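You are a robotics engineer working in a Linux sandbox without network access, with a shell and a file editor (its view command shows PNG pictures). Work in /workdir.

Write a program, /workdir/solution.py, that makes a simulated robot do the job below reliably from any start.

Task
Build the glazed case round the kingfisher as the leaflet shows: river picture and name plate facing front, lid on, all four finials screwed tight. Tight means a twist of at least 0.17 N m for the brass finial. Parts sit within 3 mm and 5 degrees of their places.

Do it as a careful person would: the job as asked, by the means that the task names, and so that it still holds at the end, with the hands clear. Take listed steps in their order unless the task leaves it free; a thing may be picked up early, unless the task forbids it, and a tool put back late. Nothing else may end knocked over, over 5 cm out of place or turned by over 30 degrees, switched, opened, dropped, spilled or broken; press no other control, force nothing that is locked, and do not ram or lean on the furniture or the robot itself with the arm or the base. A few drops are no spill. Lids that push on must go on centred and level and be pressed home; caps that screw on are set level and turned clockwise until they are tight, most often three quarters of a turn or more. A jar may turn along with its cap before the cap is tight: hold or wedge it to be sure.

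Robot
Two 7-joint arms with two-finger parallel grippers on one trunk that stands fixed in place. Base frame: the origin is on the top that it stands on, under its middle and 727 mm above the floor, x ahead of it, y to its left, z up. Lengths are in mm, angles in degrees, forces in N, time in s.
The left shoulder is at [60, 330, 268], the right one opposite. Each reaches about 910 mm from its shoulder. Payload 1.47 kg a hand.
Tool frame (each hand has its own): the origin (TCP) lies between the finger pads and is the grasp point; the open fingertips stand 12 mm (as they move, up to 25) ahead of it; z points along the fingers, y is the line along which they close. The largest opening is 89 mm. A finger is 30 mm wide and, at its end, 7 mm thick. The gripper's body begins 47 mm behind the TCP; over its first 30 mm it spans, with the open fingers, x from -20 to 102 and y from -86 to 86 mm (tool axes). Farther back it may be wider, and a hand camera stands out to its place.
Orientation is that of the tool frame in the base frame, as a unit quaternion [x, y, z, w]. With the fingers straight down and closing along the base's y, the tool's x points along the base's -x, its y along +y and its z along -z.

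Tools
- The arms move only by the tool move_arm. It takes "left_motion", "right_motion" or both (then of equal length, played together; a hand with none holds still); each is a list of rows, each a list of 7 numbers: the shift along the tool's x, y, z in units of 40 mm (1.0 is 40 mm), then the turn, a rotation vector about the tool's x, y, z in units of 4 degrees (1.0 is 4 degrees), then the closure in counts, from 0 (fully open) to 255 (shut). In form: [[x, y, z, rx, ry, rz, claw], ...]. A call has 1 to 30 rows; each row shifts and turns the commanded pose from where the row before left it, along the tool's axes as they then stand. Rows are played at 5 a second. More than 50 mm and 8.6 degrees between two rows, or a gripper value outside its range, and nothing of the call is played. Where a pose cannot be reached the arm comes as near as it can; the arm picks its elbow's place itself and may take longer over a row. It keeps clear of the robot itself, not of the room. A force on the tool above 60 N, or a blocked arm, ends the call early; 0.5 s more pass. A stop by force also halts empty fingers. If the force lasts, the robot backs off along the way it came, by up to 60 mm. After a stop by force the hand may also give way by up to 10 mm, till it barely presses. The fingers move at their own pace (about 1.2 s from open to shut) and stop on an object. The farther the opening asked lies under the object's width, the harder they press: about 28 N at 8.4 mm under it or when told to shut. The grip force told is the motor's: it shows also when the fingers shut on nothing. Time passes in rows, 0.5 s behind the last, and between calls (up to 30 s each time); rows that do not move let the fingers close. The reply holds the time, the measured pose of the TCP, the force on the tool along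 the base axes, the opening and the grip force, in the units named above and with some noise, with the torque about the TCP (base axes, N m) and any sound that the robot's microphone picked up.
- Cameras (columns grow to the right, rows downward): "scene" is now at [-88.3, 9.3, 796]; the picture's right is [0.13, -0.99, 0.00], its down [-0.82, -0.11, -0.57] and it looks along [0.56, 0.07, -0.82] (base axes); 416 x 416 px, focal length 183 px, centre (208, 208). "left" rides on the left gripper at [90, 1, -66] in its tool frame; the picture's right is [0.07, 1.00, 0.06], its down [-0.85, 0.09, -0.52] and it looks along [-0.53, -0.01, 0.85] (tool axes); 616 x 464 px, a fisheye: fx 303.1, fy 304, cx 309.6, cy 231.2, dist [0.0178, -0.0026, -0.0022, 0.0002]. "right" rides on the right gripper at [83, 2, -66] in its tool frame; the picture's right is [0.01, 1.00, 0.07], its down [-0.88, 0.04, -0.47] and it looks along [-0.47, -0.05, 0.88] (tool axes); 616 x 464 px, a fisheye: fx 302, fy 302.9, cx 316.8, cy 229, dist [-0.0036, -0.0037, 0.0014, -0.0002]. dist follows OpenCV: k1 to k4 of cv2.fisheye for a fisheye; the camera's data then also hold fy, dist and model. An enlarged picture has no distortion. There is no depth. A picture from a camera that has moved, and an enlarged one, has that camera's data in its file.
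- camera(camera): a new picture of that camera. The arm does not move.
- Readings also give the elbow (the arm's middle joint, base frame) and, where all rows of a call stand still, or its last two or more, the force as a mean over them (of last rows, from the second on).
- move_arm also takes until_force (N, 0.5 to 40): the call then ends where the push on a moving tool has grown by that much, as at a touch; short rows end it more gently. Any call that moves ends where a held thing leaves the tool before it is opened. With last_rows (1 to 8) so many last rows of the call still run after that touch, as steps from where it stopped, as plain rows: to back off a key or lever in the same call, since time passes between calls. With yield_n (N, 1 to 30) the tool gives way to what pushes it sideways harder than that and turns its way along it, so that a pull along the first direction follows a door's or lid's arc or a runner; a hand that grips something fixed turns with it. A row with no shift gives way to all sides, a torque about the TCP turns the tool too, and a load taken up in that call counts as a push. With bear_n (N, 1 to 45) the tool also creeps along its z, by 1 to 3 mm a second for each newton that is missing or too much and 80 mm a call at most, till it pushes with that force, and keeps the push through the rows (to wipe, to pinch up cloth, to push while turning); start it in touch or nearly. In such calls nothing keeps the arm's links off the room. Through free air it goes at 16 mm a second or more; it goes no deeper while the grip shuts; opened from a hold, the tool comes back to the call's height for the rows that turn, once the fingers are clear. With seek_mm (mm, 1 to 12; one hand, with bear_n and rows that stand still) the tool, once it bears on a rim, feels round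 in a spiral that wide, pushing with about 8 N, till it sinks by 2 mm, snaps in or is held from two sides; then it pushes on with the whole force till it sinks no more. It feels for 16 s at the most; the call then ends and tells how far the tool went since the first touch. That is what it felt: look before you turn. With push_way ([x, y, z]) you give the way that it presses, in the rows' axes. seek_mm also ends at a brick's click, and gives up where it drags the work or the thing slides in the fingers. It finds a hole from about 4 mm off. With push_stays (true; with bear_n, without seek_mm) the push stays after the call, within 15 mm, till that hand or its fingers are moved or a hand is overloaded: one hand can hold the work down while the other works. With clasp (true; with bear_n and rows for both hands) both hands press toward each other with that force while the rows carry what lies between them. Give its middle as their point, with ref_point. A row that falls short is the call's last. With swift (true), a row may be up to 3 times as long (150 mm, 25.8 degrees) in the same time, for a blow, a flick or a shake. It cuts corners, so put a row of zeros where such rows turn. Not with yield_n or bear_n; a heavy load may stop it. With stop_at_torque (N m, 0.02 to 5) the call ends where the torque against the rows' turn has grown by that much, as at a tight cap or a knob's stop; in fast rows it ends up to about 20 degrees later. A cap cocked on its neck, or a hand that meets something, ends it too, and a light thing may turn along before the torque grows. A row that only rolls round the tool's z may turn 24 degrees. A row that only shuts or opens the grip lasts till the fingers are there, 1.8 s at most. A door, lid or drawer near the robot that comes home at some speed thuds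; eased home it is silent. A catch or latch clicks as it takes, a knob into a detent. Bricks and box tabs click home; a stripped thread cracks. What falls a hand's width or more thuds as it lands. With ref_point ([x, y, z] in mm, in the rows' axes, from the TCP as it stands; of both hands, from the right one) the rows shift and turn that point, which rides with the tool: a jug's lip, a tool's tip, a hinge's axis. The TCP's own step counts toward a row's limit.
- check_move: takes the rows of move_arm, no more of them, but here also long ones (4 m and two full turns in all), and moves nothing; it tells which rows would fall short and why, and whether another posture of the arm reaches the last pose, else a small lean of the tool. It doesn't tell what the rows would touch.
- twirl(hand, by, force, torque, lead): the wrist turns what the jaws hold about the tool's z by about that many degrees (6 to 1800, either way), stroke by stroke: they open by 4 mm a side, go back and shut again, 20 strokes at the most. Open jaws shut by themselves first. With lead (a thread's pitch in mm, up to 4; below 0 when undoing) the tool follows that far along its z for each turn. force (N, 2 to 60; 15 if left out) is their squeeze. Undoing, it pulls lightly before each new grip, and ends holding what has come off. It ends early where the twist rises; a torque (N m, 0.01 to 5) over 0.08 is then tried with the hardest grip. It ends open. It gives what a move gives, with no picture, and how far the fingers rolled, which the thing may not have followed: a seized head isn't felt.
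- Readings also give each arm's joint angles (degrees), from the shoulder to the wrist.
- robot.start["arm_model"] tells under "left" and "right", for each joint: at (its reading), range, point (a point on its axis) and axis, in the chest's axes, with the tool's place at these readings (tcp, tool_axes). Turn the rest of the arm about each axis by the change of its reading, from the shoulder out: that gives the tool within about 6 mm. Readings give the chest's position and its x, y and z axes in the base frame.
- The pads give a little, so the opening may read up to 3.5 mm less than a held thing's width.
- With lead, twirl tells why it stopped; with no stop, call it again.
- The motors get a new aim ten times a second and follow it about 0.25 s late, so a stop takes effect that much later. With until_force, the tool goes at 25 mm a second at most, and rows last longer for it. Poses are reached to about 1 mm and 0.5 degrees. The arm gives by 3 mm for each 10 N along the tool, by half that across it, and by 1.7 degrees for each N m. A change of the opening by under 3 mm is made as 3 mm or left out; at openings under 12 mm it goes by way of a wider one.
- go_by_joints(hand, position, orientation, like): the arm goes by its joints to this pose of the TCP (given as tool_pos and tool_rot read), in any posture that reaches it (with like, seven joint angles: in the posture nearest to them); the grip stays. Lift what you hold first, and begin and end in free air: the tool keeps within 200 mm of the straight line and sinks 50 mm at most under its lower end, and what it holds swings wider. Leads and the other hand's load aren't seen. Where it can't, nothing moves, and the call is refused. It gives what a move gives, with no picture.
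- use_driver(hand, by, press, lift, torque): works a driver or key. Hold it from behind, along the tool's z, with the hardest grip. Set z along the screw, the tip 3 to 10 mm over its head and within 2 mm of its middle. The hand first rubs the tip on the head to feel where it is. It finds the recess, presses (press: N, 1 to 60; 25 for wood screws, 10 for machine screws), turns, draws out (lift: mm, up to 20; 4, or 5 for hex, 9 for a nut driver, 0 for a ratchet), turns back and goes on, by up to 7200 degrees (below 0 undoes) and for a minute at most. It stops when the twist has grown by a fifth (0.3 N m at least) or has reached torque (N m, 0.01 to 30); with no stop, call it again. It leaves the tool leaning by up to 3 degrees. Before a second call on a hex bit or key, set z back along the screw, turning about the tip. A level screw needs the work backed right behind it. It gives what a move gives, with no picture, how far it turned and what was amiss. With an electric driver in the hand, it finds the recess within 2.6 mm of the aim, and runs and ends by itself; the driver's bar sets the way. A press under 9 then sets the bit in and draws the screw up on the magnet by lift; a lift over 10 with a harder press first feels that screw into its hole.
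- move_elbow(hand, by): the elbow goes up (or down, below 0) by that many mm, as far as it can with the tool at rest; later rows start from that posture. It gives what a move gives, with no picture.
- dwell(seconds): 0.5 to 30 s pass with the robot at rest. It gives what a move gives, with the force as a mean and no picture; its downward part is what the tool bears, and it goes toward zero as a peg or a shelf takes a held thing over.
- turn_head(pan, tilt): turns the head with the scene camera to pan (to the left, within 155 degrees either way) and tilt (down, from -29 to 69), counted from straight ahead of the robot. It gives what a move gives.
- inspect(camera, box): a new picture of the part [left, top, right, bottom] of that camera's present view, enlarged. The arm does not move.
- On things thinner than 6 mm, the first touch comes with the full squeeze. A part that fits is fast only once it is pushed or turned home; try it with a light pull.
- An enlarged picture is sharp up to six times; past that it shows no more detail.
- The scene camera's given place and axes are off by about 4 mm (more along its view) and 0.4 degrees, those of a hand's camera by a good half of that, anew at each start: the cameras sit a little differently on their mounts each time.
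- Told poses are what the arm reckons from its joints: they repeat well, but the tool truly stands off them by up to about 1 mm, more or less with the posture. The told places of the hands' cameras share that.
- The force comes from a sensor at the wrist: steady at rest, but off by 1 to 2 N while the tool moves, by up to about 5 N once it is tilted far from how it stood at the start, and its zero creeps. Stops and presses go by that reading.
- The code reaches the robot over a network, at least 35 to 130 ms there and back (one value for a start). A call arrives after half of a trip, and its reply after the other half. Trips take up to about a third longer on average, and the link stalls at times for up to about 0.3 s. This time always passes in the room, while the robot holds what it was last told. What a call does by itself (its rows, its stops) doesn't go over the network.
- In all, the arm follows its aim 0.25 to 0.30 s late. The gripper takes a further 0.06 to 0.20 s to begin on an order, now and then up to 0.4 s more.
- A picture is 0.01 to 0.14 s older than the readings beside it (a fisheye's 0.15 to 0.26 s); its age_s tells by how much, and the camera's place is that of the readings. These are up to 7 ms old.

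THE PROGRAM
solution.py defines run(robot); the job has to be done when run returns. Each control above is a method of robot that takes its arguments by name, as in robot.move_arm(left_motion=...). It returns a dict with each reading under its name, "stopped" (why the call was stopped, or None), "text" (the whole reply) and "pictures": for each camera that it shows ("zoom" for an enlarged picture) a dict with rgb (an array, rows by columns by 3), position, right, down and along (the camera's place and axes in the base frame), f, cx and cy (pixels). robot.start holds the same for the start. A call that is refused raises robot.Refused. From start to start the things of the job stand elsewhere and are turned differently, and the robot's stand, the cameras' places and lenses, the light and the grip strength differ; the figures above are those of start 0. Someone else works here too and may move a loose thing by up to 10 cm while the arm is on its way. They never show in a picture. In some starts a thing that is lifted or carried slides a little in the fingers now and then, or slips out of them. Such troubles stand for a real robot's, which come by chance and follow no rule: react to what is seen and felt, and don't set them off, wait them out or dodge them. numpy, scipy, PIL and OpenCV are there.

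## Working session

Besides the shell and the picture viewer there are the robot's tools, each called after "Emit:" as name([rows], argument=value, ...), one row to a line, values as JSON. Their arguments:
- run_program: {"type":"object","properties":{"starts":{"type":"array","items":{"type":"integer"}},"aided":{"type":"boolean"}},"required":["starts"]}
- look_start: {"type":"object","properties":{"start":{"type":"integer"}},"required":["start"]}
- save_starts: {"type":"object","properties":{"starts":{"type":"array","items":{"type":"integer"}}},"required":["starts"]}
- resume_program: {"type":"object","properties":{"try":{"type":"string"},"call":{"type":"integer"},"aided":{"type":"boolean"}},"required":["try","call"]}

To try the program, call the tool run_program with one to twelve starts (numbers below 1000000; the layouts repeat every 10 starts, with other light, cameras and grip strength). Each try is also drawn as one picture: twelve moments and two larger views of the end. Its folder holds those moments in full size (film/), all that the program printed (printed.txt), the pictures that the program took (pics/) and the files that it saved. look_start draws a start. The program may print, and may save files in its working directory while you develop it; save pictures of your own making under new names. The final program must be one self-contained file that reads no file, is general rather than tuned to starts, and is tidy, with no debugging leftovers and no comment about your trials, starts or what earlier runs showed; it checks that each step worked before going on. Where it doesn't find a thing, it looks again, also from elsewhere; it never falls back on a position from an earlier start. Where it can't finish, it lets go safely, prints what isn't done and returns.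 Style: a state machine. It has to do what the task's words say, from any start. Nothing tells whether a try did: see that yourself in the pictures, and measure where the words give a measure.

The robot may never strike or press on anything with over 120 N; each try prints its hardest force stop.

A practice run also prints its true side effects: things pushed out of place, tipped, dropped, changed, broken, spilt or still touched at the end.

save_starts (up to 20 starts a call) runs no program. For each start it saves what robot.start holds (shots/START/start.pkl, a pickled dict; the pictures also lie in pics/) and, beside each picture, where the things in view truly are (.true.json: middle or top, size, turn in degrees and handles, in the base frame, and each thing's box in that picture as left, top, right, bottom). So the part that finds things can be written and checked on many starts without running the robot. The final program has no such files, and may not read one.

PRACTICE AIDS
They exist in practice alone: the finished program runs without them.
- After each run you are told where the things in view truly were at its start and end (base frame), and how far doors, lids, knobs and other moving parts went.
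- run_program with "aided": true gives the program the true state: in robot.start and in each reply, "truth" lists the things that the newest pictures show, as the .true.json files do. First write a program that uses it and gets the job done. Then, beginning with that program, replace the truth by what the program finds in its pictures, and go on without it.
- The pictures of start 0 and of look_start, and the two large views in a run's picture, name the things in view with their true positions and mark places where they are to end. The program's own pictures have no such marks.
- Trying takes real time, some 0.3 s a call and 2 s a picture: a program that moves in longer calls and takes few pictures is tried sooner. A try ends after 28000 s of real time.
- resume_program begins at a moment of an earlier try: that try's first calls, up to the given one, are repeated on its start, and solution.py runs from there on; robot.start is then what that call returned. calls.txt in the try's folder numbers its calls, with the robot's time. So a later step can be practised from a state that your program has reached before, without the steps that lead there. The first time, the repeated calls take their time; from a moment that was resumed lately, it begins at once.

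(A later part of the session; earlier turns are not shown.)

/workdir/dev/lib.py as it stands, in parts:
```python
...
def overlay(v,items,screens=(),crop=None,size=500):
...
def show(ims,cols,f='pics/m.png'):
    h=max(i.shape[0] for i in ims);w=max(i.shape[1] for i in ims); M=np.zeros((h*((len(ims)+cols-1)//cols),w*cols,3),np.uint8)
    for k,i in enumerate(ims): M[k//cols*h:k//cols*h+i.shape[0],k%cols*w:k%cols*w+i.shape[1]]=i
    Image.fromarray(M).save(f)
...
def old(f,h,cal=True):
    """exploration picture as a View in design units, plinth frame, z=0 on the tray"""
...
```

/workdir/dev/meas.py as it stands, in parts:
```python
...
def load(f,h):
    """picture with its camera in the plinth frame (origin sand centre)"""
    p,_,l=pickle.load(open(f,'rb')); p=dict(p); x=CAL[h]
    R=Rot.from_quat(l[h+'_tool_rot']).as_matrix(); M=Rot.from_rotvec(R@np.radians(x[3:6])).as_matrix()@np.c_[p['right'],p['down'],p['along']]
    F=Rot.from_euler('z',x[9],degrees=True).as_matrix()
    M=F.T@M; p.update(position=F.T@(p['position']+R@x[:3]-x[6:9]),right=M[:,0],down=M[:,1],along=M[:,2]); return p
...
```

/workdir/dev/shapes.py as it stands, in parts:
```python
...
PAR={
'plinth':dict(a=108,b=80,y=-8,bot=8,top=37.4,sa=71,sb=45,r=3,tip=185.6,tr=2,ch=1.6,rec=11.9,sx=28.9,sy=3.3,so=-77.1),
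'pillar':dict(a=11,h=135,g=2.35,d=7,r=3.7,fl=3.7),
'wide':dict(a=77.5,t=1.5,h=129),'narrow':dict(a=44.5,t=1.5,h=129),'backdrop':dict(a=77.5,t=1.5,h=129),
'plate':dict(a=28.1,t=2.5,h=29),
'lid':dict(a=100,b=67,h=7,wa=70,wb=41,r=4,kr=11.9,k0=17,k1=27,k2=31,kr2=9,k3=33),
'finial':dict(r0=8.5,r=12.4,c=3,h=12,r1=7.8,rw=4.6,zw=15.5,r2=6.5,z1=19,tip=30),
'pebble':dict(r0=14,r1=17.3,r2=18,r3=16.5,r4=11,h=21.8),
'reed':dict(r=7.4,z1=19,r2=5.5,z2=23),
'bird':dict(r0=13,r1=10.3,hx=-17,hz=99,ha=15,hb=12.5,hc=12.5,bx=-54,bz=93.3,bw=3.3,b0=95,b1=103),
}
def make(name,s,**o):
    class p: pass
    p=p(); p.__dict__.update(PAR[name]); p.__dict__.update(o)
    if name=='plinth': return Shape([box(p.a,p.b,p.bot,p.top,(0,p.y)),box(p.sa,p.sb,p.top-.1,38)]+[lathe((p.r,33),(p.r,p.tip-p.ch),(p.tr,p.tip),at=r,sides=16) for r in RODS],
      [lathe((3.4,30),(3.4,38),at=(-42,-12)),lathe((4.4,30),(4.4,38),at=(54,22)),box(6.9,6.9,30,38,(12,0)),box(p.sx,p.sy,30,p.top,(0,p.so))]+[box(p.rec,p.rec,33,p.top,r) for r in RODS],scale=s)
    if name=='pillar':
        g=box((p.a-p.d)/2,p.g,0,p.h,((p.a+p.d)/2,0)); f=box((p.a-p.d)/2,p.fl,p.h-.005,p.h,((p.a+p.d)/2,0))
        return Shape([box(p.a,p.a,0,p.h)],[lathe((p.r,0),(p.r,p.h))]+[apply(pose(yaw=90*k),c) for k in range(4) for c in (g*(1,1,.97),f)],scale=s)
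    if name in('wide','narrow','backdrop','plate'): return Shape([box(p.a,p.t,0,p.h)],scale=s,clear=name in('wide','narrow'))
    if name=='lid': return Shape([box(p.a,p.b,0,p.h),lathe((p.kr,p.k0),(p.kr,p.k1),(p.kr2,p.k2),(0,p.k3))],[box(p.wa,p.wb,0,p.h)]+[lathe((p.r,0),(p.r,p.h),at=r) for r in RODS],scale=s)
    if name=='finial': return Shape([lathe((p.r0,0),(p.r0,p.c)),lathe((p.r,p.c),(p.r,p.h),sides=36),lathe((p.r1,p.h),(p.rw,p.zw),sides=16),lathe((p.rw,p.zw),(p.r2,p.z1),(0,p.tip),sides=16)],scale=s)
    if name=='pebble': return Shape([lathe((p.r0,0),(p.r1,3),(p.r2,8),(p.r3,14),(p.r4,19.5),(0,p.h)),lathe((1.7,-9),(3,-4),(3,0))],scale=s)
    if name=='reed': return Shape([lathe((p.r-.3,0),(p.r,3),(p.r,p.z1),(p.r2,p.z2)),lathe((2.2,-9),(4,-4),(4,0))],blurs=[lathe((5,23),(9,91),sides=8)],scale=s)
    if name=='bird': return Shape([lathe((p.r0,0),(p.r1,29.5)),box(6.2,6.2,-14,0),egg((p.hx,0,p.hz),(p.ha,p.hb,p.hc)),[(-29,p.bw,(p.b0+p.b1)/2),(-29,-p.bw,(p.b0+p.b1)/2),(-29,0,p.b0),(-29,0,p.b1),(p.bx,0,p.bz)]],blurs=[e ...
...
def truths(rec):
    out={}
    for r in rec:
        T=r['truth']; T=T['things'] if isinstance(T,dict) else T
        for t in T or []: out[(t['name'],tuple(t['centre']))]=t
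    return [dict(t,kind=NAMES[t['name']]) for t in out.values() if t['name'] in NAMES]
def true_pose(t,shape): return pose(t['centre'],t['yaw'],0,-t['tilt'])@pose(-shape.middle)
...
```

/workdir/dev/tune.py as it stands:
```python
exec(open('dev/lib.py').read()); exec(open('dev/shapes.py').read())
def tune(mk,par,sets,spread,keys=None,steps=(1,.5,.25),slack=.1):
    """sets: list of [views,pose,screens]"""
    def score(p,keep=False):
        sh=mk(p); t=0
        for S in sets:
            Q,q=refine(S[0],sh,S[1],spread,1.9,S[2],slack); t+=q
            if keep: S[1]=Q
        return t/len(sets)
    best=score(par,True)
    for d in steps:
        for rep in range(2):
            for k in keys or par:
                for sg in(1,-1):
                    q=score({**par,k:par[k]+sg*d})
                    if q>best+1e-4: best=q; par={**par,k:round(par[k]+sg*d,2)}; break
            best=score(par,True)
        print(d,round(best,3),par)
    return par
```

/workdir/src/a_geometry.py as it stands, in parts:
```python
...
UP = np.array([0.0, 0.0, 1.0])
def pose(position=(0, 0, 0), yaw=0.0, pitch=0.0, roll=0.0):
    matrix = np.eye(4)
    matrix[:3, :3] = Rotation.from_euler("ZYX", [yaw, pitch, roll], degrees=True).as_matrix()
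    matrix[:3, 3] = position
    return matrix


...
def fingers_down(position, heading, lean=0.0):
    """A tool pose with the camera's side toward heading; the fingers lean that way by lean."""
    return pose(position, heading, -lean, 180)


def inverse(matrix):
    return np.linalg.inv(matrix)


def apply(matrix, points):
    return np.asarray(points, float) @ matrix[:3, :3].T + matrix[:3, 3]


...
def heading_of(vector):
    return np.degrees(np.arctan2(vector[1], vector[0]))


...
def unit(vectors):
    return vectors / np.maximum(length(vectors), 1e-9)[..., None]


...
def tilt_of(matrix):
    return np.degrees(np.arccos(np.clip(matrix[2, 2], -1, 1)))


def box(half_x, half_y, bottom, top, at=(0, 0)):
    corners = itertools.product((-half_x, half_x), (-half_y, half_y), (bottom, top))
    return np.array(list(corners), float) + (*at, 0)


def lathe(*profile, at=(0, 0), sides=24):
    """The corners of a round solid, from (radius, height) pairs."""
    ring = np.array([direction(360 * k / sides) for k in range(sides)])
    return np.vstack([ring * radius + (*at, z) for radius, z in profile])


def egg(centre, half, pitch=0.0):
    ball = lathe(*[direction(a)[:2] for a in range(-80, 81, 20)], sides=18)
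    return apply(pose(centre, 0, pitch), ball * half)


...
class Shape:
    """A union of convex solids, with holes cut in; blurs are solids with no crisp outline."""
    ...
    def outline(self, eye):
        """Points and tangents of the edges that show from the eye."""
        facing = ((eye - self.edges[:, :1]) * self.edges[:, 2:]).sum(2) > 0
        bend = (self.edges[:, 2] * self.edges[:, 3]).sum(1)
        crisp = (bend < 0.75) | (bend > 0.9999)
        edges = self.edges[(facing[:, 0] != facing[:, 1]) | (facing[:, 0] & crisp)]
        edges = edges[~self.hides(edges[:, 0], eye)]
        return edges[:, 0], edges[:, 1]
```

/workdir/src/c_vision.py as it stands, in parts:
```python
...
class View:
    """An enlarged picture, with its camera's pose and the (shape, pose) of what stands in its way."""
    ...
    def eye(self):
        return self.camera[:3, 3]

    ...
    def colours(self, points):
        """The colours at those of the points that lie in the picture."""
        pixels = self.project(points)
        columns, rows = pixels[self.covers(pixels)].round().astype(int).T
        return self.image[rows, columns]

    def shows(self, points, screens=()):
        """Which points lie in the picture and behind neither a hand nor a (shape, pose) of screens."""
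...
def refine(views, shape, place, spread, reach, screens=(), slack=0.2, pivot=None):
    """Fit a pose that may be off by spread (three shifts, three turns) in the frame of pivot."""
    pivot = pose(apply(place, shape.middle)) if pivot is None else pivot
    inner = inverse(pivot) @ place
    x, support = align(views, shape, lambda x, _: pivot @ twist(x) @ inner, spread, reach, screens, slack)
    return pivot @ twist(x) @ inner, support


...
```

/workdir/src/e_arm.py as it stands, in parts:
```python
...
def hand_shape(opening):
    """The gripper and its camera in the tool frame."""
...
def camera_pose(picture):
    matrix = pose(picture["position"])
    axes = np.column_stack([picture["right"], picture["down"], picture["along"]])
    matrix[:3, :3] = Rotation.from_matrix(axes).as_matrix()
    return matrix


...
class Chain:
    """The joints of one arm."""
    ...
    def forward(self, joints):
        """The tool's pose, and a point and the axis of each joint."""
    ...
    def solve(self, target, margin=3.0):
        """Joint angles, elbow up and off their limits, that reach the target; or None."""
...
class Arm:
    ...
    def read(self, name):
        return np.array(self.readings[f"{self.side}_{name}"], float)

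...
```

View /workdir/pics/m.png

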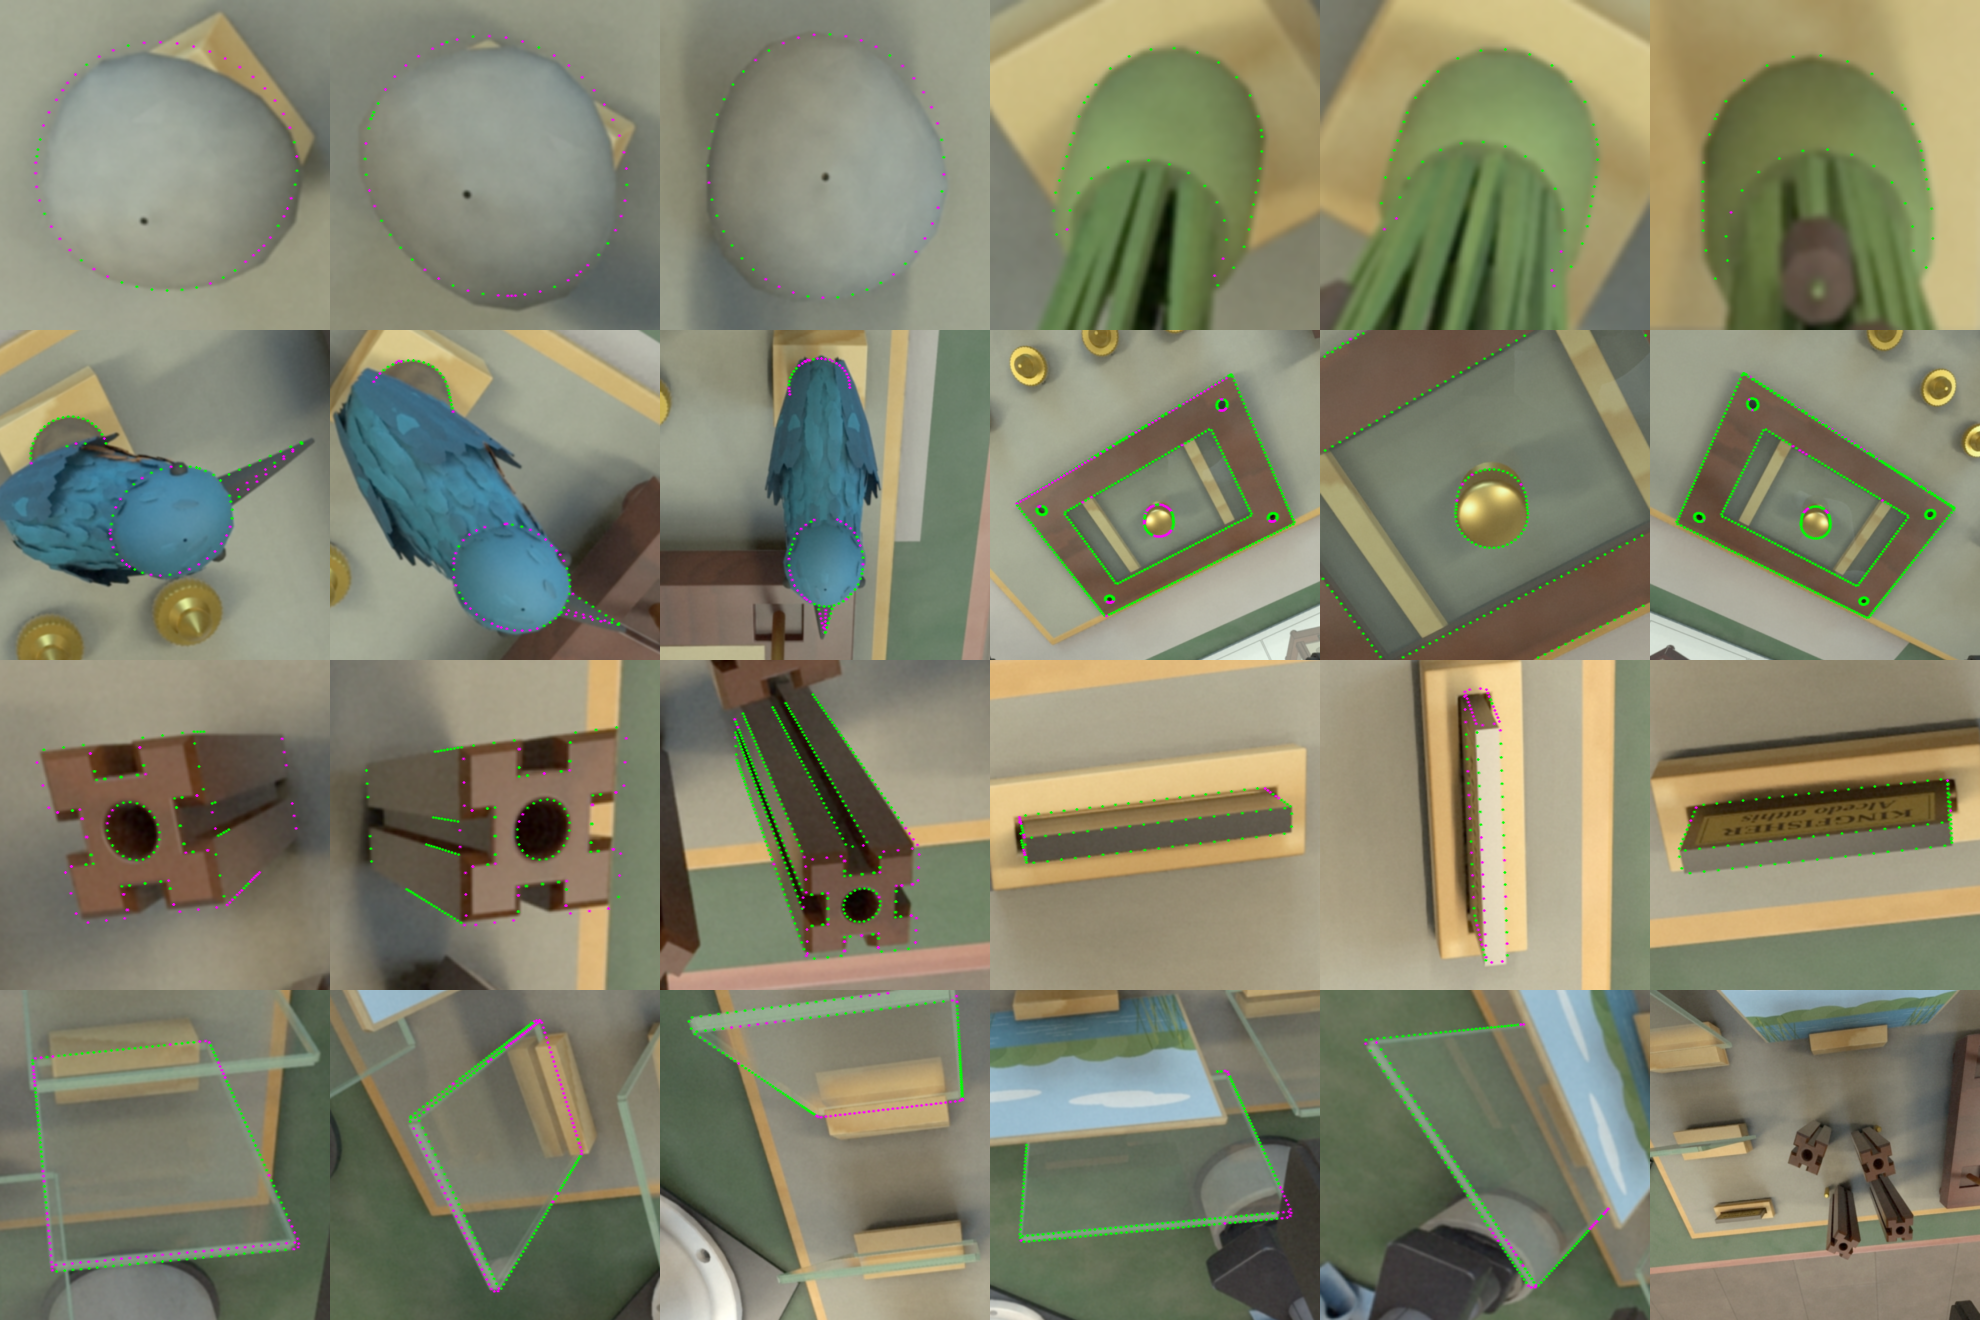

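```bash
cd /workdir && cat runs/011_start20/printed.txt; tail -12 runs/011_start20/calls.txt | cut -c1-150; python - <<'EOF'
s=open('dev/shapes.py').read()
s=s.replace("'wide':dict(a=77.5,t=1.5,h=129),'narrow':dict(a=44.5,t=1.5,h=129),'backdrop':dict(a=77.5,t=1.5,h=129),","'wide':dict(a=77.3,t=1.5,h=129.5,m=2),'narrow':dict(a=44.3,t=1.5,h=129.5,m=2),'backdrop':dict(a=77.3,t=1.5,h=129.5,m=2),")
s=s.replace("if name in('wide','narrow','backdrop','plate'): return Shape([box(p.a,p.t,0,p.h)],scale","if name=='plate': return Shape([box(p.a,p.t,0,p.h)],scale=s)\n    if name in('wide','narrow','backdrop'): return Shape([box(p.a,p.t,0,p.h)],[box(p.a-p.m,p.t,p.m,p.h-p.m)],scale")
s=s.replace("Shape([box(p.a,p.a,0,p.h)],[lathe","Shape([np.r_[box(p.a,p.a,p.c,p.h-p.c),box(p.a-p.c,p.a-p.c,0,p.h)]],[lathe").replace("dict(a=11,h=135,g=2.35,d=7,r=3.7,fl=3.7)","dict(a=11,h=135,g=2.1,d=6.8,r=3.7,fl=3.5,c=1)")
s=s.replace("dict(a=100,b=67,h=7,","dict(a=100,b=67,h=6.5,").replace("k0=17,k1=27,","k0=16.5,k1=27.5,")
s=s.replace("'reed':dict(r=7.4,z1=19,r2=5.5,z2=23)","'reed':dict(r=7.4,z1=18.5,r2=6,z2=22)")
s=s.replace("r0=13,r1=10.3,hx=-17,hz=99,ha=15,hb=12.5,hc=12.5,bx=-54,bz=93.3,bw=3.3,b0=95,b1=103","r0=13.2,r1=11,hx=-16.5,hz=98.8,ha=15.2,hb=12.5,hc=13.3,bx=-54,bz=93.5,bw=3.8,b0=94.8,b1=102.8")
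s=s.replace("(0,p.h)),lathe((1.7,-9),(3,-4),(3,0))],","(3,p.h)),lathe((1.7,-9),(3,-4),(3,0))],[lathe((.6,p.h-1),(.6,p.h),sides=16)],")
open('dev/shapes.py','w').write(s)
EOF
cat > dev/t.py <<'EOF'
exec(open('dev/tune.py').read())
rec=pickle.load(open('runs/010_start27/rec.pkl','rb')); T=truths(rec); t=[t for t in T if t['kind']=='plinth'][0]; s=.928
P0=pose(t['centre'][:2]+[t['foot_top_z'][0]],t['yaw'])@pose((0,8*s,0))
def tp(t):
    M=inverse(P0)@true_pose(t,make(t['kind'],s)); M[:3,3]/=s; return M
ALL=[(t['kind'],make(t['kind'],1),tp(t)) for t in T]
ims=[]
for kind,fs,h,keys in(('pillar',[f'cpil{k}' for k in range(3)],'right',None),('narrow',[f'dnar{k}' for k in range(3)],'right',None),('wide',[f'cpane{k}' for k in range(3)],'right',None),('backdrop',[f'cpane{k}' for k in range(3)],'right',None)):
    V=[old(f'runs/007_start7/{f}.pkl',h) for f in fs]; sets=[]
    for k,sh,P in ALL:
        if k==kind:
            scr=[(b,Q) for _,b,Q in ALL if Q is not P]
            Q,q=refine(V,sh,P,(3,3,3,2,2,3),4,scr); print(kind,Q[:3,3],q); 
            if q>.3: sets.append([V,Q,scr])
    par=tune(lambda p:make(kind,1,**p),PAR[kind],sets[:2],(1,1,1,.5,.5,.5),keys,(.4,.2))
    ims+=[overlay(v,[(make(kind,1,**par),sets[0][1])],sets[0][2],True,450) for v in V[:2]]
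show(ims,4)
print({t['name'] for r in rec for t in (r['truth']['things'] if isinstance(r['truth'],dict) else r['truth'])})
st=pickle.load(open(glob.glob('shots/*/start.pkl')[0],'rb')); ch=Chain(st['arm_model']['right'],np.array(st['chest position'])); print(ch.range.T)
rng=np.random.default_rng(0); out=[]
for k in range(300):
    A=fingers_down((rng.uniform(250,500),rng.uniform(-350,-100),325),rng.uniform(0,360),rng.choice([0,20])); B=fingers_down((rng.uniform(380,600),rng.uniform(-80,150),325),rng.uniform(0,360),180-tilt_of(A))
    a,b=ch.solve(A),ch.solve(B)
    if a is None or b is None: continue
    foot=apply(inverse(A),A[:3,3]-UP*120); P=np.array([apply(ch.forward(a+(b-a)*u)[0],foot) for u in np.linspace(0,1,21)]); out.append((P[:,2].min()-205,P[:,2].max()-205))
print(len(out),np.min(out,0),np.max(out,0))
EOF
time python dev/t.py
```

```text
real 117.23936033248901 sim 111.0
72 96.0 s dwell
73 96.1 s inspect
74 98.4 s go_by_joints
75 99.6 s dwell
76 99.7 s inspect
77 102.2 s go_by_joints
78 103.3 s dwell
79 103.4 s inspect
80 107.6 s go_by_joints
81 108.8 s dwell
82 108.9 s inspect
83 111.0 s go_by_joints
pillar [-184.64  -60.67    1.8 ] 0.7523839815379375
pillar [-232.66  -70.13    2.02] 0.7689121856200691
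pillar [-201.15   -6.23    1.97] 0.6749439777883013
pillar [-249.92    4.64    1.02] 0.7357505954970168
0.4 0.719 {'a': 11, 'h': 135.4, 'g': 2.1, 'd': 6.8, 'r': 3.7, 'fl': 3.5, 'c': 1.4}
0.2 0.726 {'a': 10.8, 'h': 135.0, 'g': 2.1, 'd': 6.8, 'r': 3.9, 'fl': 3.5, 'c': 1.0}
narrow [-364.16   88.42    4.74] 0.5455642795987706
narrow [-364.12    8.74    5.48] 0.5513650051356842
0.4 0.529 {'a': 44.3, 't': 1.5, 'h': 129.9, 'm': 1.6}
0.2 0.54 {'a': 44.3, 't': 1.7, 'h': 129.5, 'm': 1.4}
wide [-249.12  163.42    4.52] 0.6482805320488937
0.4 0.64 {'a': 77.3, 't': 1.5, 'h': 129.9, 'm': 2}
0.2 0.638 {'a': 77.1, 't': 1.5, 'h': 130.1, 'm': 2}
backdrop [-209.59   89.6     4.71] 0.5709105836971705
0.4 0.579 {'a': 76.9, 't': 1.9, 'h': 128.7, 'm': 2}
0.2 0.586 {'a': 76.7, 't': 1.9, 'h': 128.3, 'm': 2}
{'grooved pillar', 'narrow pane', 'reed tuft', 'river pebble', 'case lid', 'brass finial', 'kingfisher', 'painted backdrop', 'case plinth', 'kingfisher name plate', 'wide pane'}
[[-175. -116. -175.   -3. -175.  -95. -175.]
 [ 175.  118.  175.  181.  175.  178.  175.]]
228 [-7.95 -0.02] [-0. 95.]
real	0m12.384s
user	0m12.461s
sys	0m0.108s
```

View /workdir/pics/m.png

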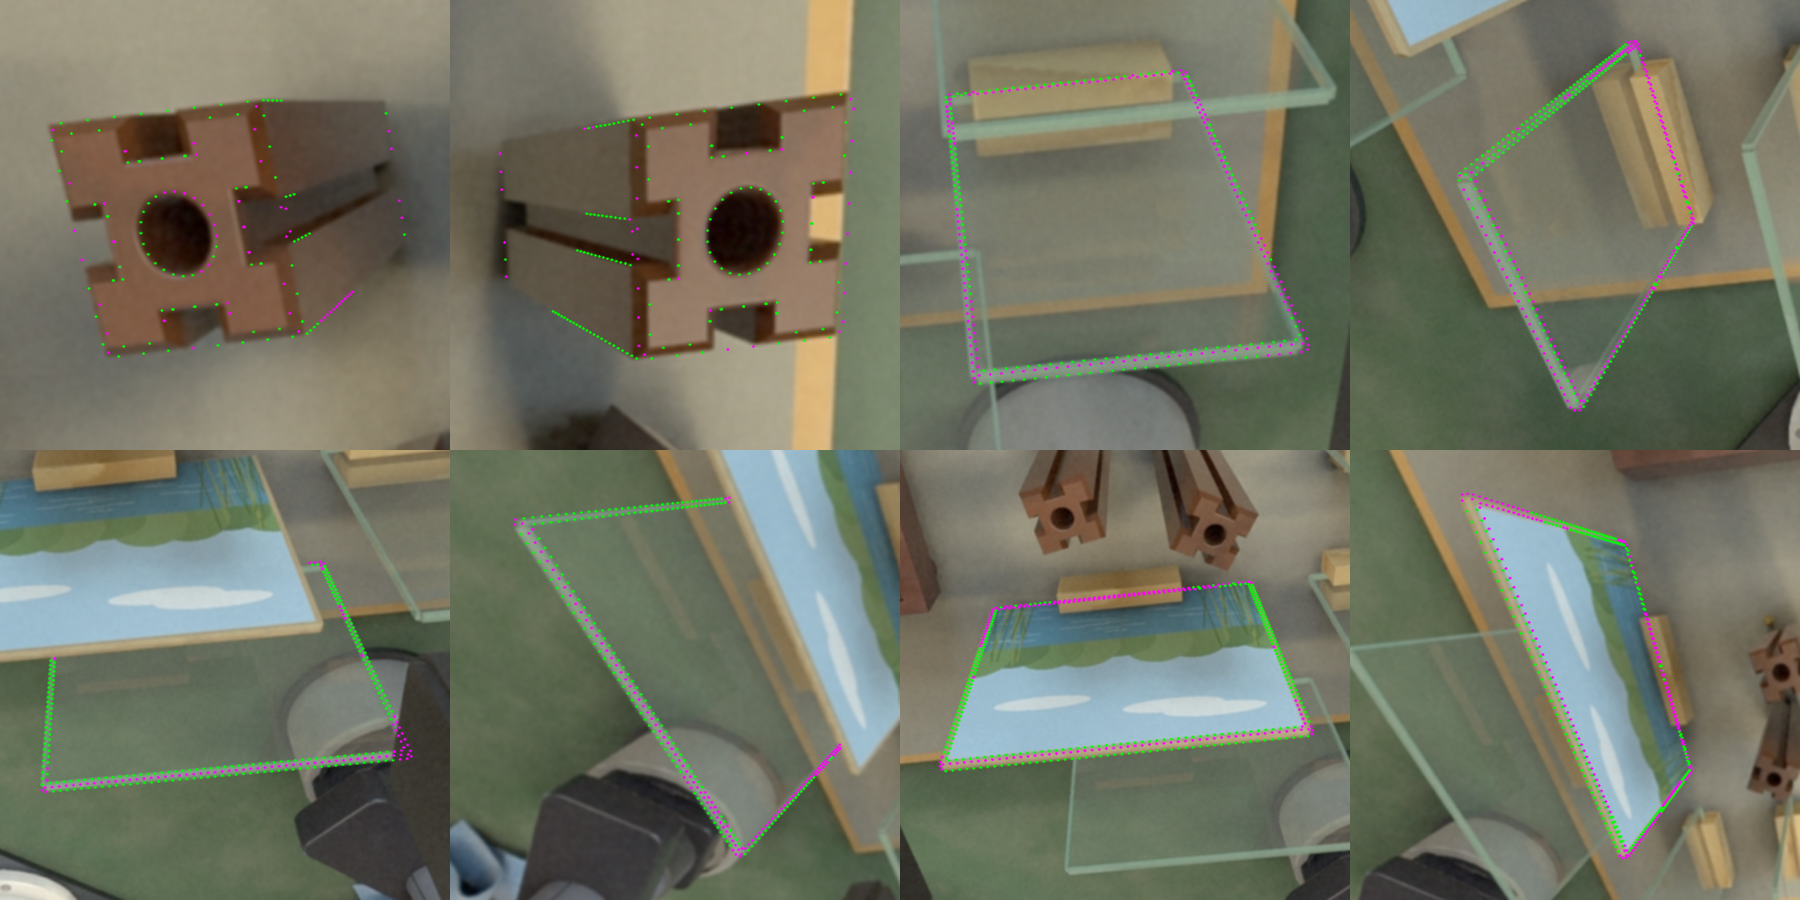

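```bash
cd /workdir && python - <<'EOF'
s=open('src/a_geometry.py').read()
s=s.replace("crisp = (bend < 0.75) | (bend > 0.9999)","crisp = (bend < 0.75) & (not self.clear) | (bend > 0.9999)")
open('src/a_geometry.py','w').write(s)
EOF
cat > src/b_kit.py <<'EOF'

# ---------------------------------------------------------------------------------- the kit
# Sizes are those of a kit of scale 1. The case's frame lies on the tray under the middle of the
# sand; its front, with the slot for the name plate, is toward -y.

RODS = [(85, 52), (85, -52), (-85, -52), (-85, 52)]
WOOD, SAND, PILLAR_TOP, ROD_TIP = 37.4, 38.0, 168.4, 185.6


@dataclass(eq=False)
class Kind:
    """A sort of part. Its origin is the middle of the face that it is seated on."""
    name: str
    shape: Shape
    symmetry: int                   # the smallest turn about z that leaves it the same
    hue: float = None               # None for glass and for grey
    rest: float = 0.0               # its origin's height over the tray, as laid out
    stand: Shape = None             # the holder that it is laid out on
    seats: list = ()                # its places, in the case's frame
    entry: float = 0.0              # how high over its seat it first meets the case
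    width: float = 0.0              # between the fingers
    grasps: list = ()               # tool poses, in its own frame
    slack: float = 0.2              # how far the true thing may differ from its shape


def plinth_kind(scale):
    rods = [lathe((3, 33), (3, ROD_TIP - 1.6), (2, ROD_TIP), at=rod, sides=16) for rod in RODS]
    holes = [lathe((3.4, 30), (3.4, SAND), at=(-42, -12)), lathe((4.4, 30), (4.4, SAND), at=(54, 22)),
             box(6.9, 6.9, 30, SAND, (12, 0)), box(28.9, 3.3, 30, WOOD, (0, -77.1))]
    holes += [box(11.9, 11.9, 33, WOOD, rod) for rod in RODS]
    shape = Shape([box(108, 80, 8, WOOD, (0, -8)), box(71, 45, WOOD - 0.1, SAND)] + rods, holes, scale=scale)
    return Kind("plinth", shape, 360)


def part_kinds(scale):
    """The parts, in the leaflet's order."""

    def shape(*solids, **more):
        return Shape(solids, scale=scale, **more)

    def kind(name, form, symmetry, seats, rest, entry, width, **more):
        seats = [pose(np.array(seat[:3]) * scale, *seat[3:]) for seat in seats]
        return Kind(name, form, symmetry, seats=seats, rest=rest * scale, entry=entry * scale, width=width * scale,
                    **more)

    def grasps(height, depth, leans=(0, 12, -12, 24, -24), spins=(0,), offsets=(0,)):
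        """Tool poses that put a point of the part so deep ahead of the TCP."""
        return [fingers_down((x * scale, 0, height * scale), spin, lean) @ pose((0, 0, -depth))
                for lean in leans for spin in spins for x in offsets]

    def pane(name, half, seats, hue=None):
        form = shape(box(half, 1.5, 0, 129.5), cuts=[box(half - 1.8, 1.5, 0, 127.7)], clear=hue is None)
        return kind(name, form, 360 if hue else 180, seats, 5.4, PILLAR_TOP - WOOD, 3, hue=hue,
                    stand=shape(box(30, 10, 0, 20)), grasps=grasps(112, 12, spins=(0, 180) if hue else (0,)))

    pebble = shape(lathe((14, 0), (17.3, 3), (17.8, 8), (16.5, 14), (11, 19.5), (3, 21.8)),
                   lathe((1.7, -9), (3, -4), (3, 0), sides=12), cuts=[lathe((0.6, 21), (0.6, 21.8), sides=16)])
    reed = shape(lathe((7.1, 0), (7.4, 3), (7.4, 18.5), (6, 22)), lathe((2.2, -9), (4, -4), (4, 0), sides=12),
                 blurs=[lathe((5, 22), (9, 91), sides=8)])
    beak = [(-29, 3.8, 98.8), (-29, -3.8, 98.8), (-29, 0, 94.8), (-29, 0, 102.8), (-54, 0, 93.5)]
    bird = shape(lathe((13.2, 0), (11, 29.5)), box(6.2, 6.2, -14, 0), egg((-16.5, 0, 98.8), (15.2, 12.5, 13.3)), beak,
                 blurs=[egg((0, 0, 57), (19, 16, 42), -22)])
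    groove = [box(2.1, 2.1, 0, 131, (8.9, 0)), box(2.1, 3.5, 134.995, 135, (8.9, 0))]
    pillar = shape(np.r_[box(11, 11, 1, 134), box(10, 10, 0, 135)],
                   cuts=[lathe((3.8, 0), (3.8, 135))] + [apply(pose(yaw=90 * k), cut) for k in range(4) for cut in groove])
    lid = shape(box(100, 67, 0, 6.7), lathe((11.9, 16.5), (11.9, 27.5), (9, 31), (0, 33)),
                cuts=[box(70, 41, 0, 6.7)] + [lathe((4, 0), (4, 6.7), at=rod) for rod in RODS])
    finial = shape(lathe((8.5, 0), (8.5, 3)), lathe((12.4, 3), (12.4, 12), sides=36),
                   lathe((7.8, 12), (4.6, 15.5), sides=16), lathe((4.6, 15.5), (6.5, 19), (0, 30), sides=16))
    return [
        kind("name plate", shape(box(28.1, 2.5, 0, 29)), 360, [(0, -77.1, 29.2)], 5, 8.2, 5,
             stand=shape(box(34, 9, 0, 13)), grasps=grasps(21, 19.5, spins=(0, 180), offsets=(0, 12, -12))),
        kind("pebble", pebble, ROUND, [(-42, -12, SAND)], 14, 9, 35.5, slack=0.7,
             stand=shape(box(12, 12, 0, 14)), grasps=grasps(10, 16, leans=(0, 12, -12))),
        kind("reed tuft", reed, ROUND, [(54, 22, SAND)], 14, 9, 14.8, hue=85,
             stand=shape(box(12, 12, 0, 14)), grasps=grasps(30, 16)),
        kind("kingfisher", bird, 360, [(12, 0, SAND)], 17.6, 14, 32.3, hue=195, slack=0.35,
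             stand=shape(box(17, 17, 0, 17.6)), grasps=grasps(57, 16.5, spins=(0, 180), offsets=(-3,))),
        kind("pillar", pillar, 90, [(*rod, 33.4) for rod in RODS], 0, ROD_TIP - 33.4, 22, hue=10,
             grasps=grasps(113, 12)),
        pane("backdrop", 77.3, [(0, 52, WOOD)], hue=200),
        pane("wide pane", 77.3, [(0, -52, WOOD)]),
        pane("narrow pane", 44.3, [(85, 0, WOOD, 90), (-85, 0, WOOD, 90)]),
        kind("lid", lid, 180, [(0, 0, PILLAR_TOP)], 8, ROD_TIP - PILLAR_TOP, 23.8,
             stand=shape(*[box(4, 40, 0, 8, (x, 0)) for x in (-45, 45)]), grasps=grasps(24, 16, spins=range(0, 180, 15))),
        kind("finial", finial, ROUND, [(*rod, 175.4) for rod in RODS], 0, ROD_TIP - 175.4, 25.5, hue=45, slack=0.3,
             grasps=grasps(2.7, 24.5, leans=(0,))),
    ]

EOF
sed -i 's/^WOOD, SAND, PILLAR_TOP, ROD_TIP = .*/&\nROUND = 10/' src/b_kit.py
cat > dev/data.py <<'EOF'
exec(open('dev/lib.py').read())
NAMES={'case plinth':'plinth','grooved pillar':'pillar','wide pane':'wide pane','narrow pane':'narrow pane','painted backdrop':'backdrop','kingfisher name plate':'name plate','case lid':'lid','brass finial':'finial','river pebble':'pebble','reed tuft':'reed tuft','kingfisher':'kingfisher'}
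def truths(rec):
    out={}
    for r in rec:
        T=r['truth']; T=T['things'] if isinstance(T,dict) else T
        for t in T or []: out[(t['name'],tuple(t['centre']))]=t
    return [dict(t,kind=NAMES[t['name']]) for t in out.values() if t['name'] in NAMES]
def true_pose(t,shape): return pose(t['centre'],t['yaw'],0,-t['tilt'])@pose(-shape.middle)
def view(r,corr=None):
    return View(r['pic'],camera_pose(r['pic'])@(np.eye(4) if corr is None else corr[r['side']]),[(hand_shape(round(w)),T) for T,w in r['tools'].values()])
def sets():
    for run,sts in((11,(20,21,26,29)),(10,(22,23,25,27,28))):
        cal=pickle.load(open(f'dev/cal{run}.pkl','rb'))
        for st in sts:
            rec=pickle.load(open(f'runs/0{run}_start{st}/rec.pkl','rb')); T=truths(rec); t=[t for t in T if t['kind']=='plinth'][0]; s=t['size'][0]/216
            P0=pose(t['centre'][:2]+[t['foot_top_z'][0]],t['yaw'])@pose((0,8*s,0))
            K={k.name:k for k in part_kinds(s)+[plinth_kind(s)]}
            V={h:[view(r,cal[st]) for r in rec if r['tag']=='survey' and r['side']==h] for h in('left','right')}
            yield st,rec,s,P0,K,V,[(K[t['kind']],true_pose(t,K[t['kind']].shape)) for t in T]
EOF
cat > dev/t.py <<'EOF'
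exec(open('dev/data.py').read())
res={}
def hsv(c): return cv2.cvtColor(np.float32([[c]]),cv2.COLOR_RGB2HSV)[0,0]
ims=[]
for st,rec,s,P0,K,V,ALL in sets():
    for h,x in(('left',265),('right',-280)):
        g=apply(P0,np.random.default_rng(0).uniform(-1,1,(300,3))*(100,100,0)+(x,40,0)); res.setdefault('tray',[]).append(hsv(np.median(np.vstack([v.colours(g) for v in V[h]]),0)))
    for k,P in ALL:
        if k.name=='plinth': continue
        h='left' if apply(inverse(P0),P[:3,3])[0]>0 else 'right'
        scr=[(b.shape,Q) for b,Q in ALL if Q is not P]; pts=apply(P,k.shape.skin)
        res.setdefault(k.name,[]).append(hsv(np.median(np.vstack([v.colours(pts[v.shows(pts,scr)]) for v in V[h]]),0)))
        if k.name in('name plate','backdrop'):
            for sg in(-1,1):
                pts=apply(P,[(x*k.shape.high[0],sg*k.shape.high[1],z*k.shape.high[2]) for x in np.linspace(-.7,.7,9) for z in(.45,.55,.65,.75)])
                for v in V[h]:
                    if unit(apply(inverse(P),v.eye)-k.shape.middle)[1]*sg>.2 and v.shows(pts,scr).sum()>10: res.setdefault(k.name+str(sg),[]).append(hsv(np.median(v.colours(pts[v.shows(pts,scr)]),0)))
    if st==21:
        for h in V: ims+=[overlay(v,[(k.stand,pose(P[:3,3]*(1,1,0)+UP*P0[2,3],heading_of(P0[:,0]))) for k,P in ALL if k.stand],(),False,900) for v in V[h][:1]]
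for k,r in res.items(): print(k,' '.join('%d/%.2f/%.2f'%tuple(x) for x in np.array(r)[np.linspace(0,len(r)-1,9).astype(int)]))
show(ims,2)
EOF
time python dev/t.py
```

```text
tray 39/0.19/0.49 28/0.16/0.51 23/0.11/0.54 44/0.17/0.58 39/0.16/0.58 38/0.23/0.52 46/0.18/0.56 27/0.24/0.63 29/0.16/0.59
pillar 26/0.33/0.29 14/0.33/0.31 15/0.42/0.32 26/0.33/0.35 22/0.27/0.35 26/0.42/0.37 25/0.37/0.36 23/0.41/0.33 15/0.30/0.37
backdrop 56/0.19/0.54 126/0.09/0.59 31/0.24/0.39 73/0.14/0.59 121/0.07/0.49 35/0.33/0.44 63/0.13/0.46 45/0.16/0.43 84/0.11/0.45
backdrop-1 207/0.21/0.69 205/0.19/0.66 205/0.28/0.77 195/0.18/0.73 195/0.19/0.71 198/0.18/0.65 203/0.21/0.71 211/0.18/0.67 205/0.18/0.70
narrow pane 49/0.21/0.57 45/0.18/0.57 41/0.20/0.52 61/0.15/0.56 61/0.13/0.51 41/0.25/0.56 54/0.23/0.62 37/0.25/0.61 40/0.21/0.64
wide pane 53/0.19/0.53 52/0.12/0.55 37/0.22/0.51 78/0.13/0.52 50/0.14/0.50 37/0.28/0.54 48/0.24/0.56 46/0.19/0.52 41/0.23/0.57
kingfisher 192/0.44/0.32 188/0.45/0.39 195/0.47/0.38 191/0.44/0.42 191/0.39/0.47 184/0.43/0.33 186/0.46/0.39 194/0.34/0.43 197/0.39/0.43
reed tuft 64/0.39/0.33 67/0.36/0.38 56/0.29/0.36 70/0.36/0.41 68/0.28/0.48 63/0.39/0.37 68/0.34/0.43 51/0.38/0.44 53/0.38/0.42
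pebble 35/0.13/0.48 26/0.10/0.54 13/0.05/0.52 50/0.11/0.58 43/0.12/0.63 37/0.18/0.53 46/0.13/0.58 24/0.18/0.65 23/0.15/0.59
name plate 36/0.41/0.40 23/0.27/0.40 22/0.31/0.36 34/0.31/0.41 29/0.30/0.40 30/0.37/0.44 32/0.26/0.47 22/0.31/0.41 23/0.21/0.51
name plate-1 35/0.54/0.42 37/0.63/0.37 35/0.63/0.37 30/0.55/0.36 38/0.53/0.39 37/0.61/0.36 37/0.54/0.42 36/0.55/0.41 37/0.54/0.42
lid 28/0.33/0.39 14/0.27/0.45 11/0.21/0.43 26/0.30/0.46 25/0.26/0.50 25/0.33/0.43 29/0.29/0.47 19/0.32/0.51 20/0.33/0.51
finial 44/0.60/0.45 38/0.57/0.49 32/0.46/0.50 41/0.46/0.50 42/0.46/0.58 39/0.51/0.51 42/0.50/0.55 35/0.52/0.62 33/0.52/0.58
real	0m7.357s
user	0m9.256s
sys	0m0.232s
```

View /workdir/pics/m.png

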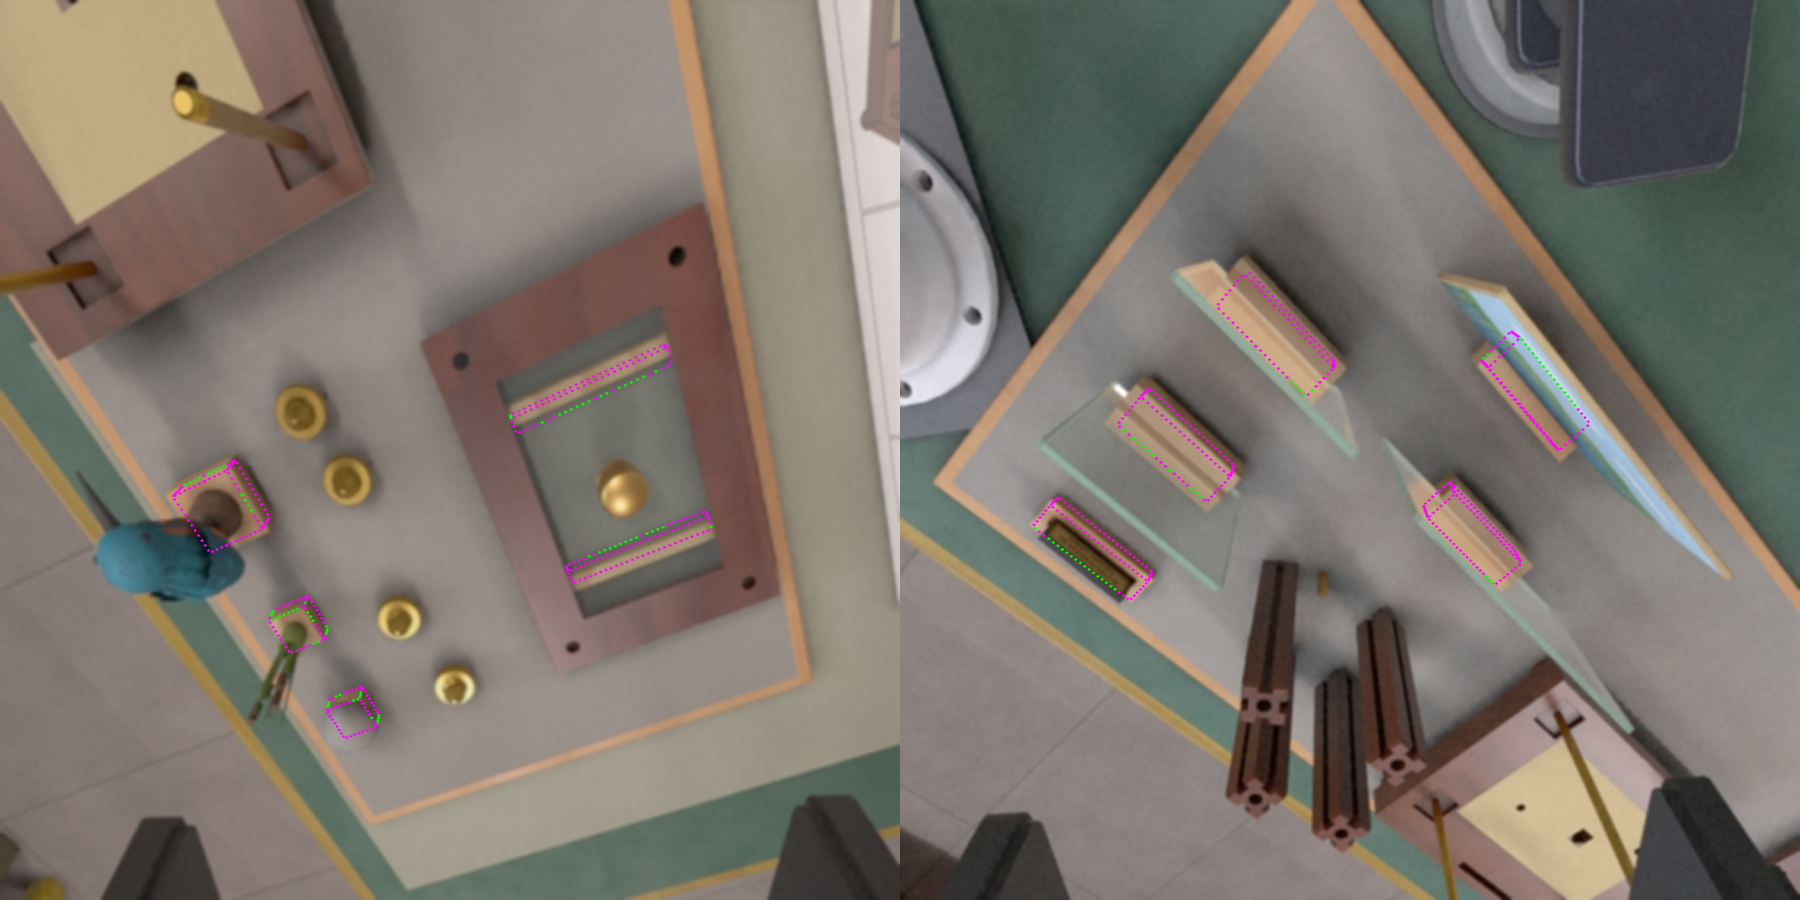

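```bash
cd /workdir && cat > dev/t.py <<'EOF'
exec(open('dev/tune.py').read()); exec(open('dev/data.py').read())
res={}; S={}
def chroma(c): c=np.log(c); return c[[0,2]]-c[1]
for st,rec,s,P0,K,V,ALL in sets():
    grey={}
    for h,x in(('left',265),('right',-280)):
        g=apply(P0,np.random.default_rng(0).uniform(-1,1,(300,3))*(100,100,0)+(x,40,0)); grey[h]=chroma(np.median(np.vstack([v.colours(g) for v in V[h]]),0)); res.setdefault('tray',[]).append(grey[h])
    for k,P in ALL:
        if k.name=='plinth': continue
        h='left' if apply(inverse(P0),P[:3,3])[0]>0 else 'right'
        scr=[(b.shape,Q) for b,Q in ALL if Q is not P]; pts=apply(P,k.shape.skin*.7+k.shape.middle*.3)
        res.setdefault(k.name,[]).append(chroma(np.median(np.vstack([v.colours(pts[v.shows(pts,scr)]) for v in V[h]]),0))-grey[h])
        if k.name in('name plate','backdrop'):
            for sg in(-1,1):
                pts=apply(P,[(x*k.shape.high[0],sg*k.shape.high[1],z*k.shape.high[2]) for x in np.linspace(-.7,.7,9) for z in(.45,.55,.65,.75)])
                for v in V[h]:
                    if unit(apply(inverse(P),v.eye)-k.shape.middle)[1]*sg>.1 and v.shows(pts,scr).sum()>10: res.setdefault(k.name+str(sg),[]).append(chroma(np.median(v.colours(pts[v.shows(pts,scr)]),0))-grey[h])
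        if st in(20,26) and k.stand: S.setdefault(k.name,[]).append([V[h],pose(P[:3,3]*(1,1,0)+UP*(P0[2,3]+.8),heading_of(P0[:,0])),[(b.shape,Q) for b,Q in ALL]])
for k,r in res.items(): print(k,len(r),np.mean(r,0),np.min(r,0),np.max(r,0))
for k,p in(('narrow pane',(35,12.5,25)),('wide pane',(35,12.5,25)),('name plate',(36,11,14)),('kingfisher',(19,19,18)),('reed tuft',(12,12,14))):
    print(k); tune(lambda p:Shape([box(p['a'],p['b'],0,p['h'])],scale=.93),dict(zip('abh',p)),S[k],(2,2,.2,.1,.1,.5),None,(1,.5))
EOF
time python dev/t.py
```

```text
tray 18 [ 0.07 -0.12] [ 0.   -0.18] [ 0.14 -0.05]
pillar 36 [ 0.24 -0.1 ] [ 0.15 -0.2 ] [ 0.33 -0.03]
backdrop 9 [-0.07 -0.05] [-0.23 -0.14] [0.07 0.1 ]
backdrop-1 21 [-0.19  0.19] [-0.24  0.15] [-0.16  0.24]
narrow pane 18 [ 0.02 -0.08] [-0.04 -0.13] [ 0.09 -0.03]
wide pane 9 [ 0.04 -0.06] [-0.03 -0.12] [ 0.1  -0.02]
kingfisher 9 [-0.59  0.22] [-0.66  0.17] [-0.48  0.25]
reed tuft 9 [-0.13 -0.38] [-0.15 -0.48] [-0.09 -0.24]
pebble 9 [-0.03  0.05] [-0.03  0.04] [-0.02  0.07]
name plate 9 [ 0.12 -0.1 ] [ 0.05 -0.26] [0.16 0.02]
name plate-1 22 [ 0.18 -0.41] [-0.01 -0.63] [0.25 0.05]
lid 9 [-0.01 -0.02] [-0.03 -0.04] [ 0.02 -0.01]
finial 18 [ 0.15 -0.51] [ 0.12 -0.78] [ 0.2  -0.39]
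backdrop1 7 [ 0.13 -0.18] [ 0.12 -0.23] [ 0.16 -0.13]
narrow pane
1 0.621 {'a': 35, 'b': 13.5, 'h': 24}
0.5 0.702 {'a': 35, 'b': 14.0, 'h': 23.0}
wide pane
1 0.516 {'a': 35, 'b': 13.5, 'h': 24}
0.5 0.586 {'a': 35, 'b': 14.0, 'h': 23.0}
name plate
1 0.724 {'a': 36, 'b': 11, 'h': 12}
0.5 0.734 {'a': 36, 'b': 11, 'h': 12.0}
kingfisher
1 0.628 {'a': 20, 'b': 20, 'h': 17}
0.5 0.641 {'a': 20, 'b': 20, 'h': 17.0}
reed tuft
1 0.6 {'a': 12, 'b': 12, 'h': 14}
0.5 0.614 {'a': 11.5, 'b': 12, 'h': 13.0}
real	0m15.377s
user	0m17.152s
sys	0m0.372s
```

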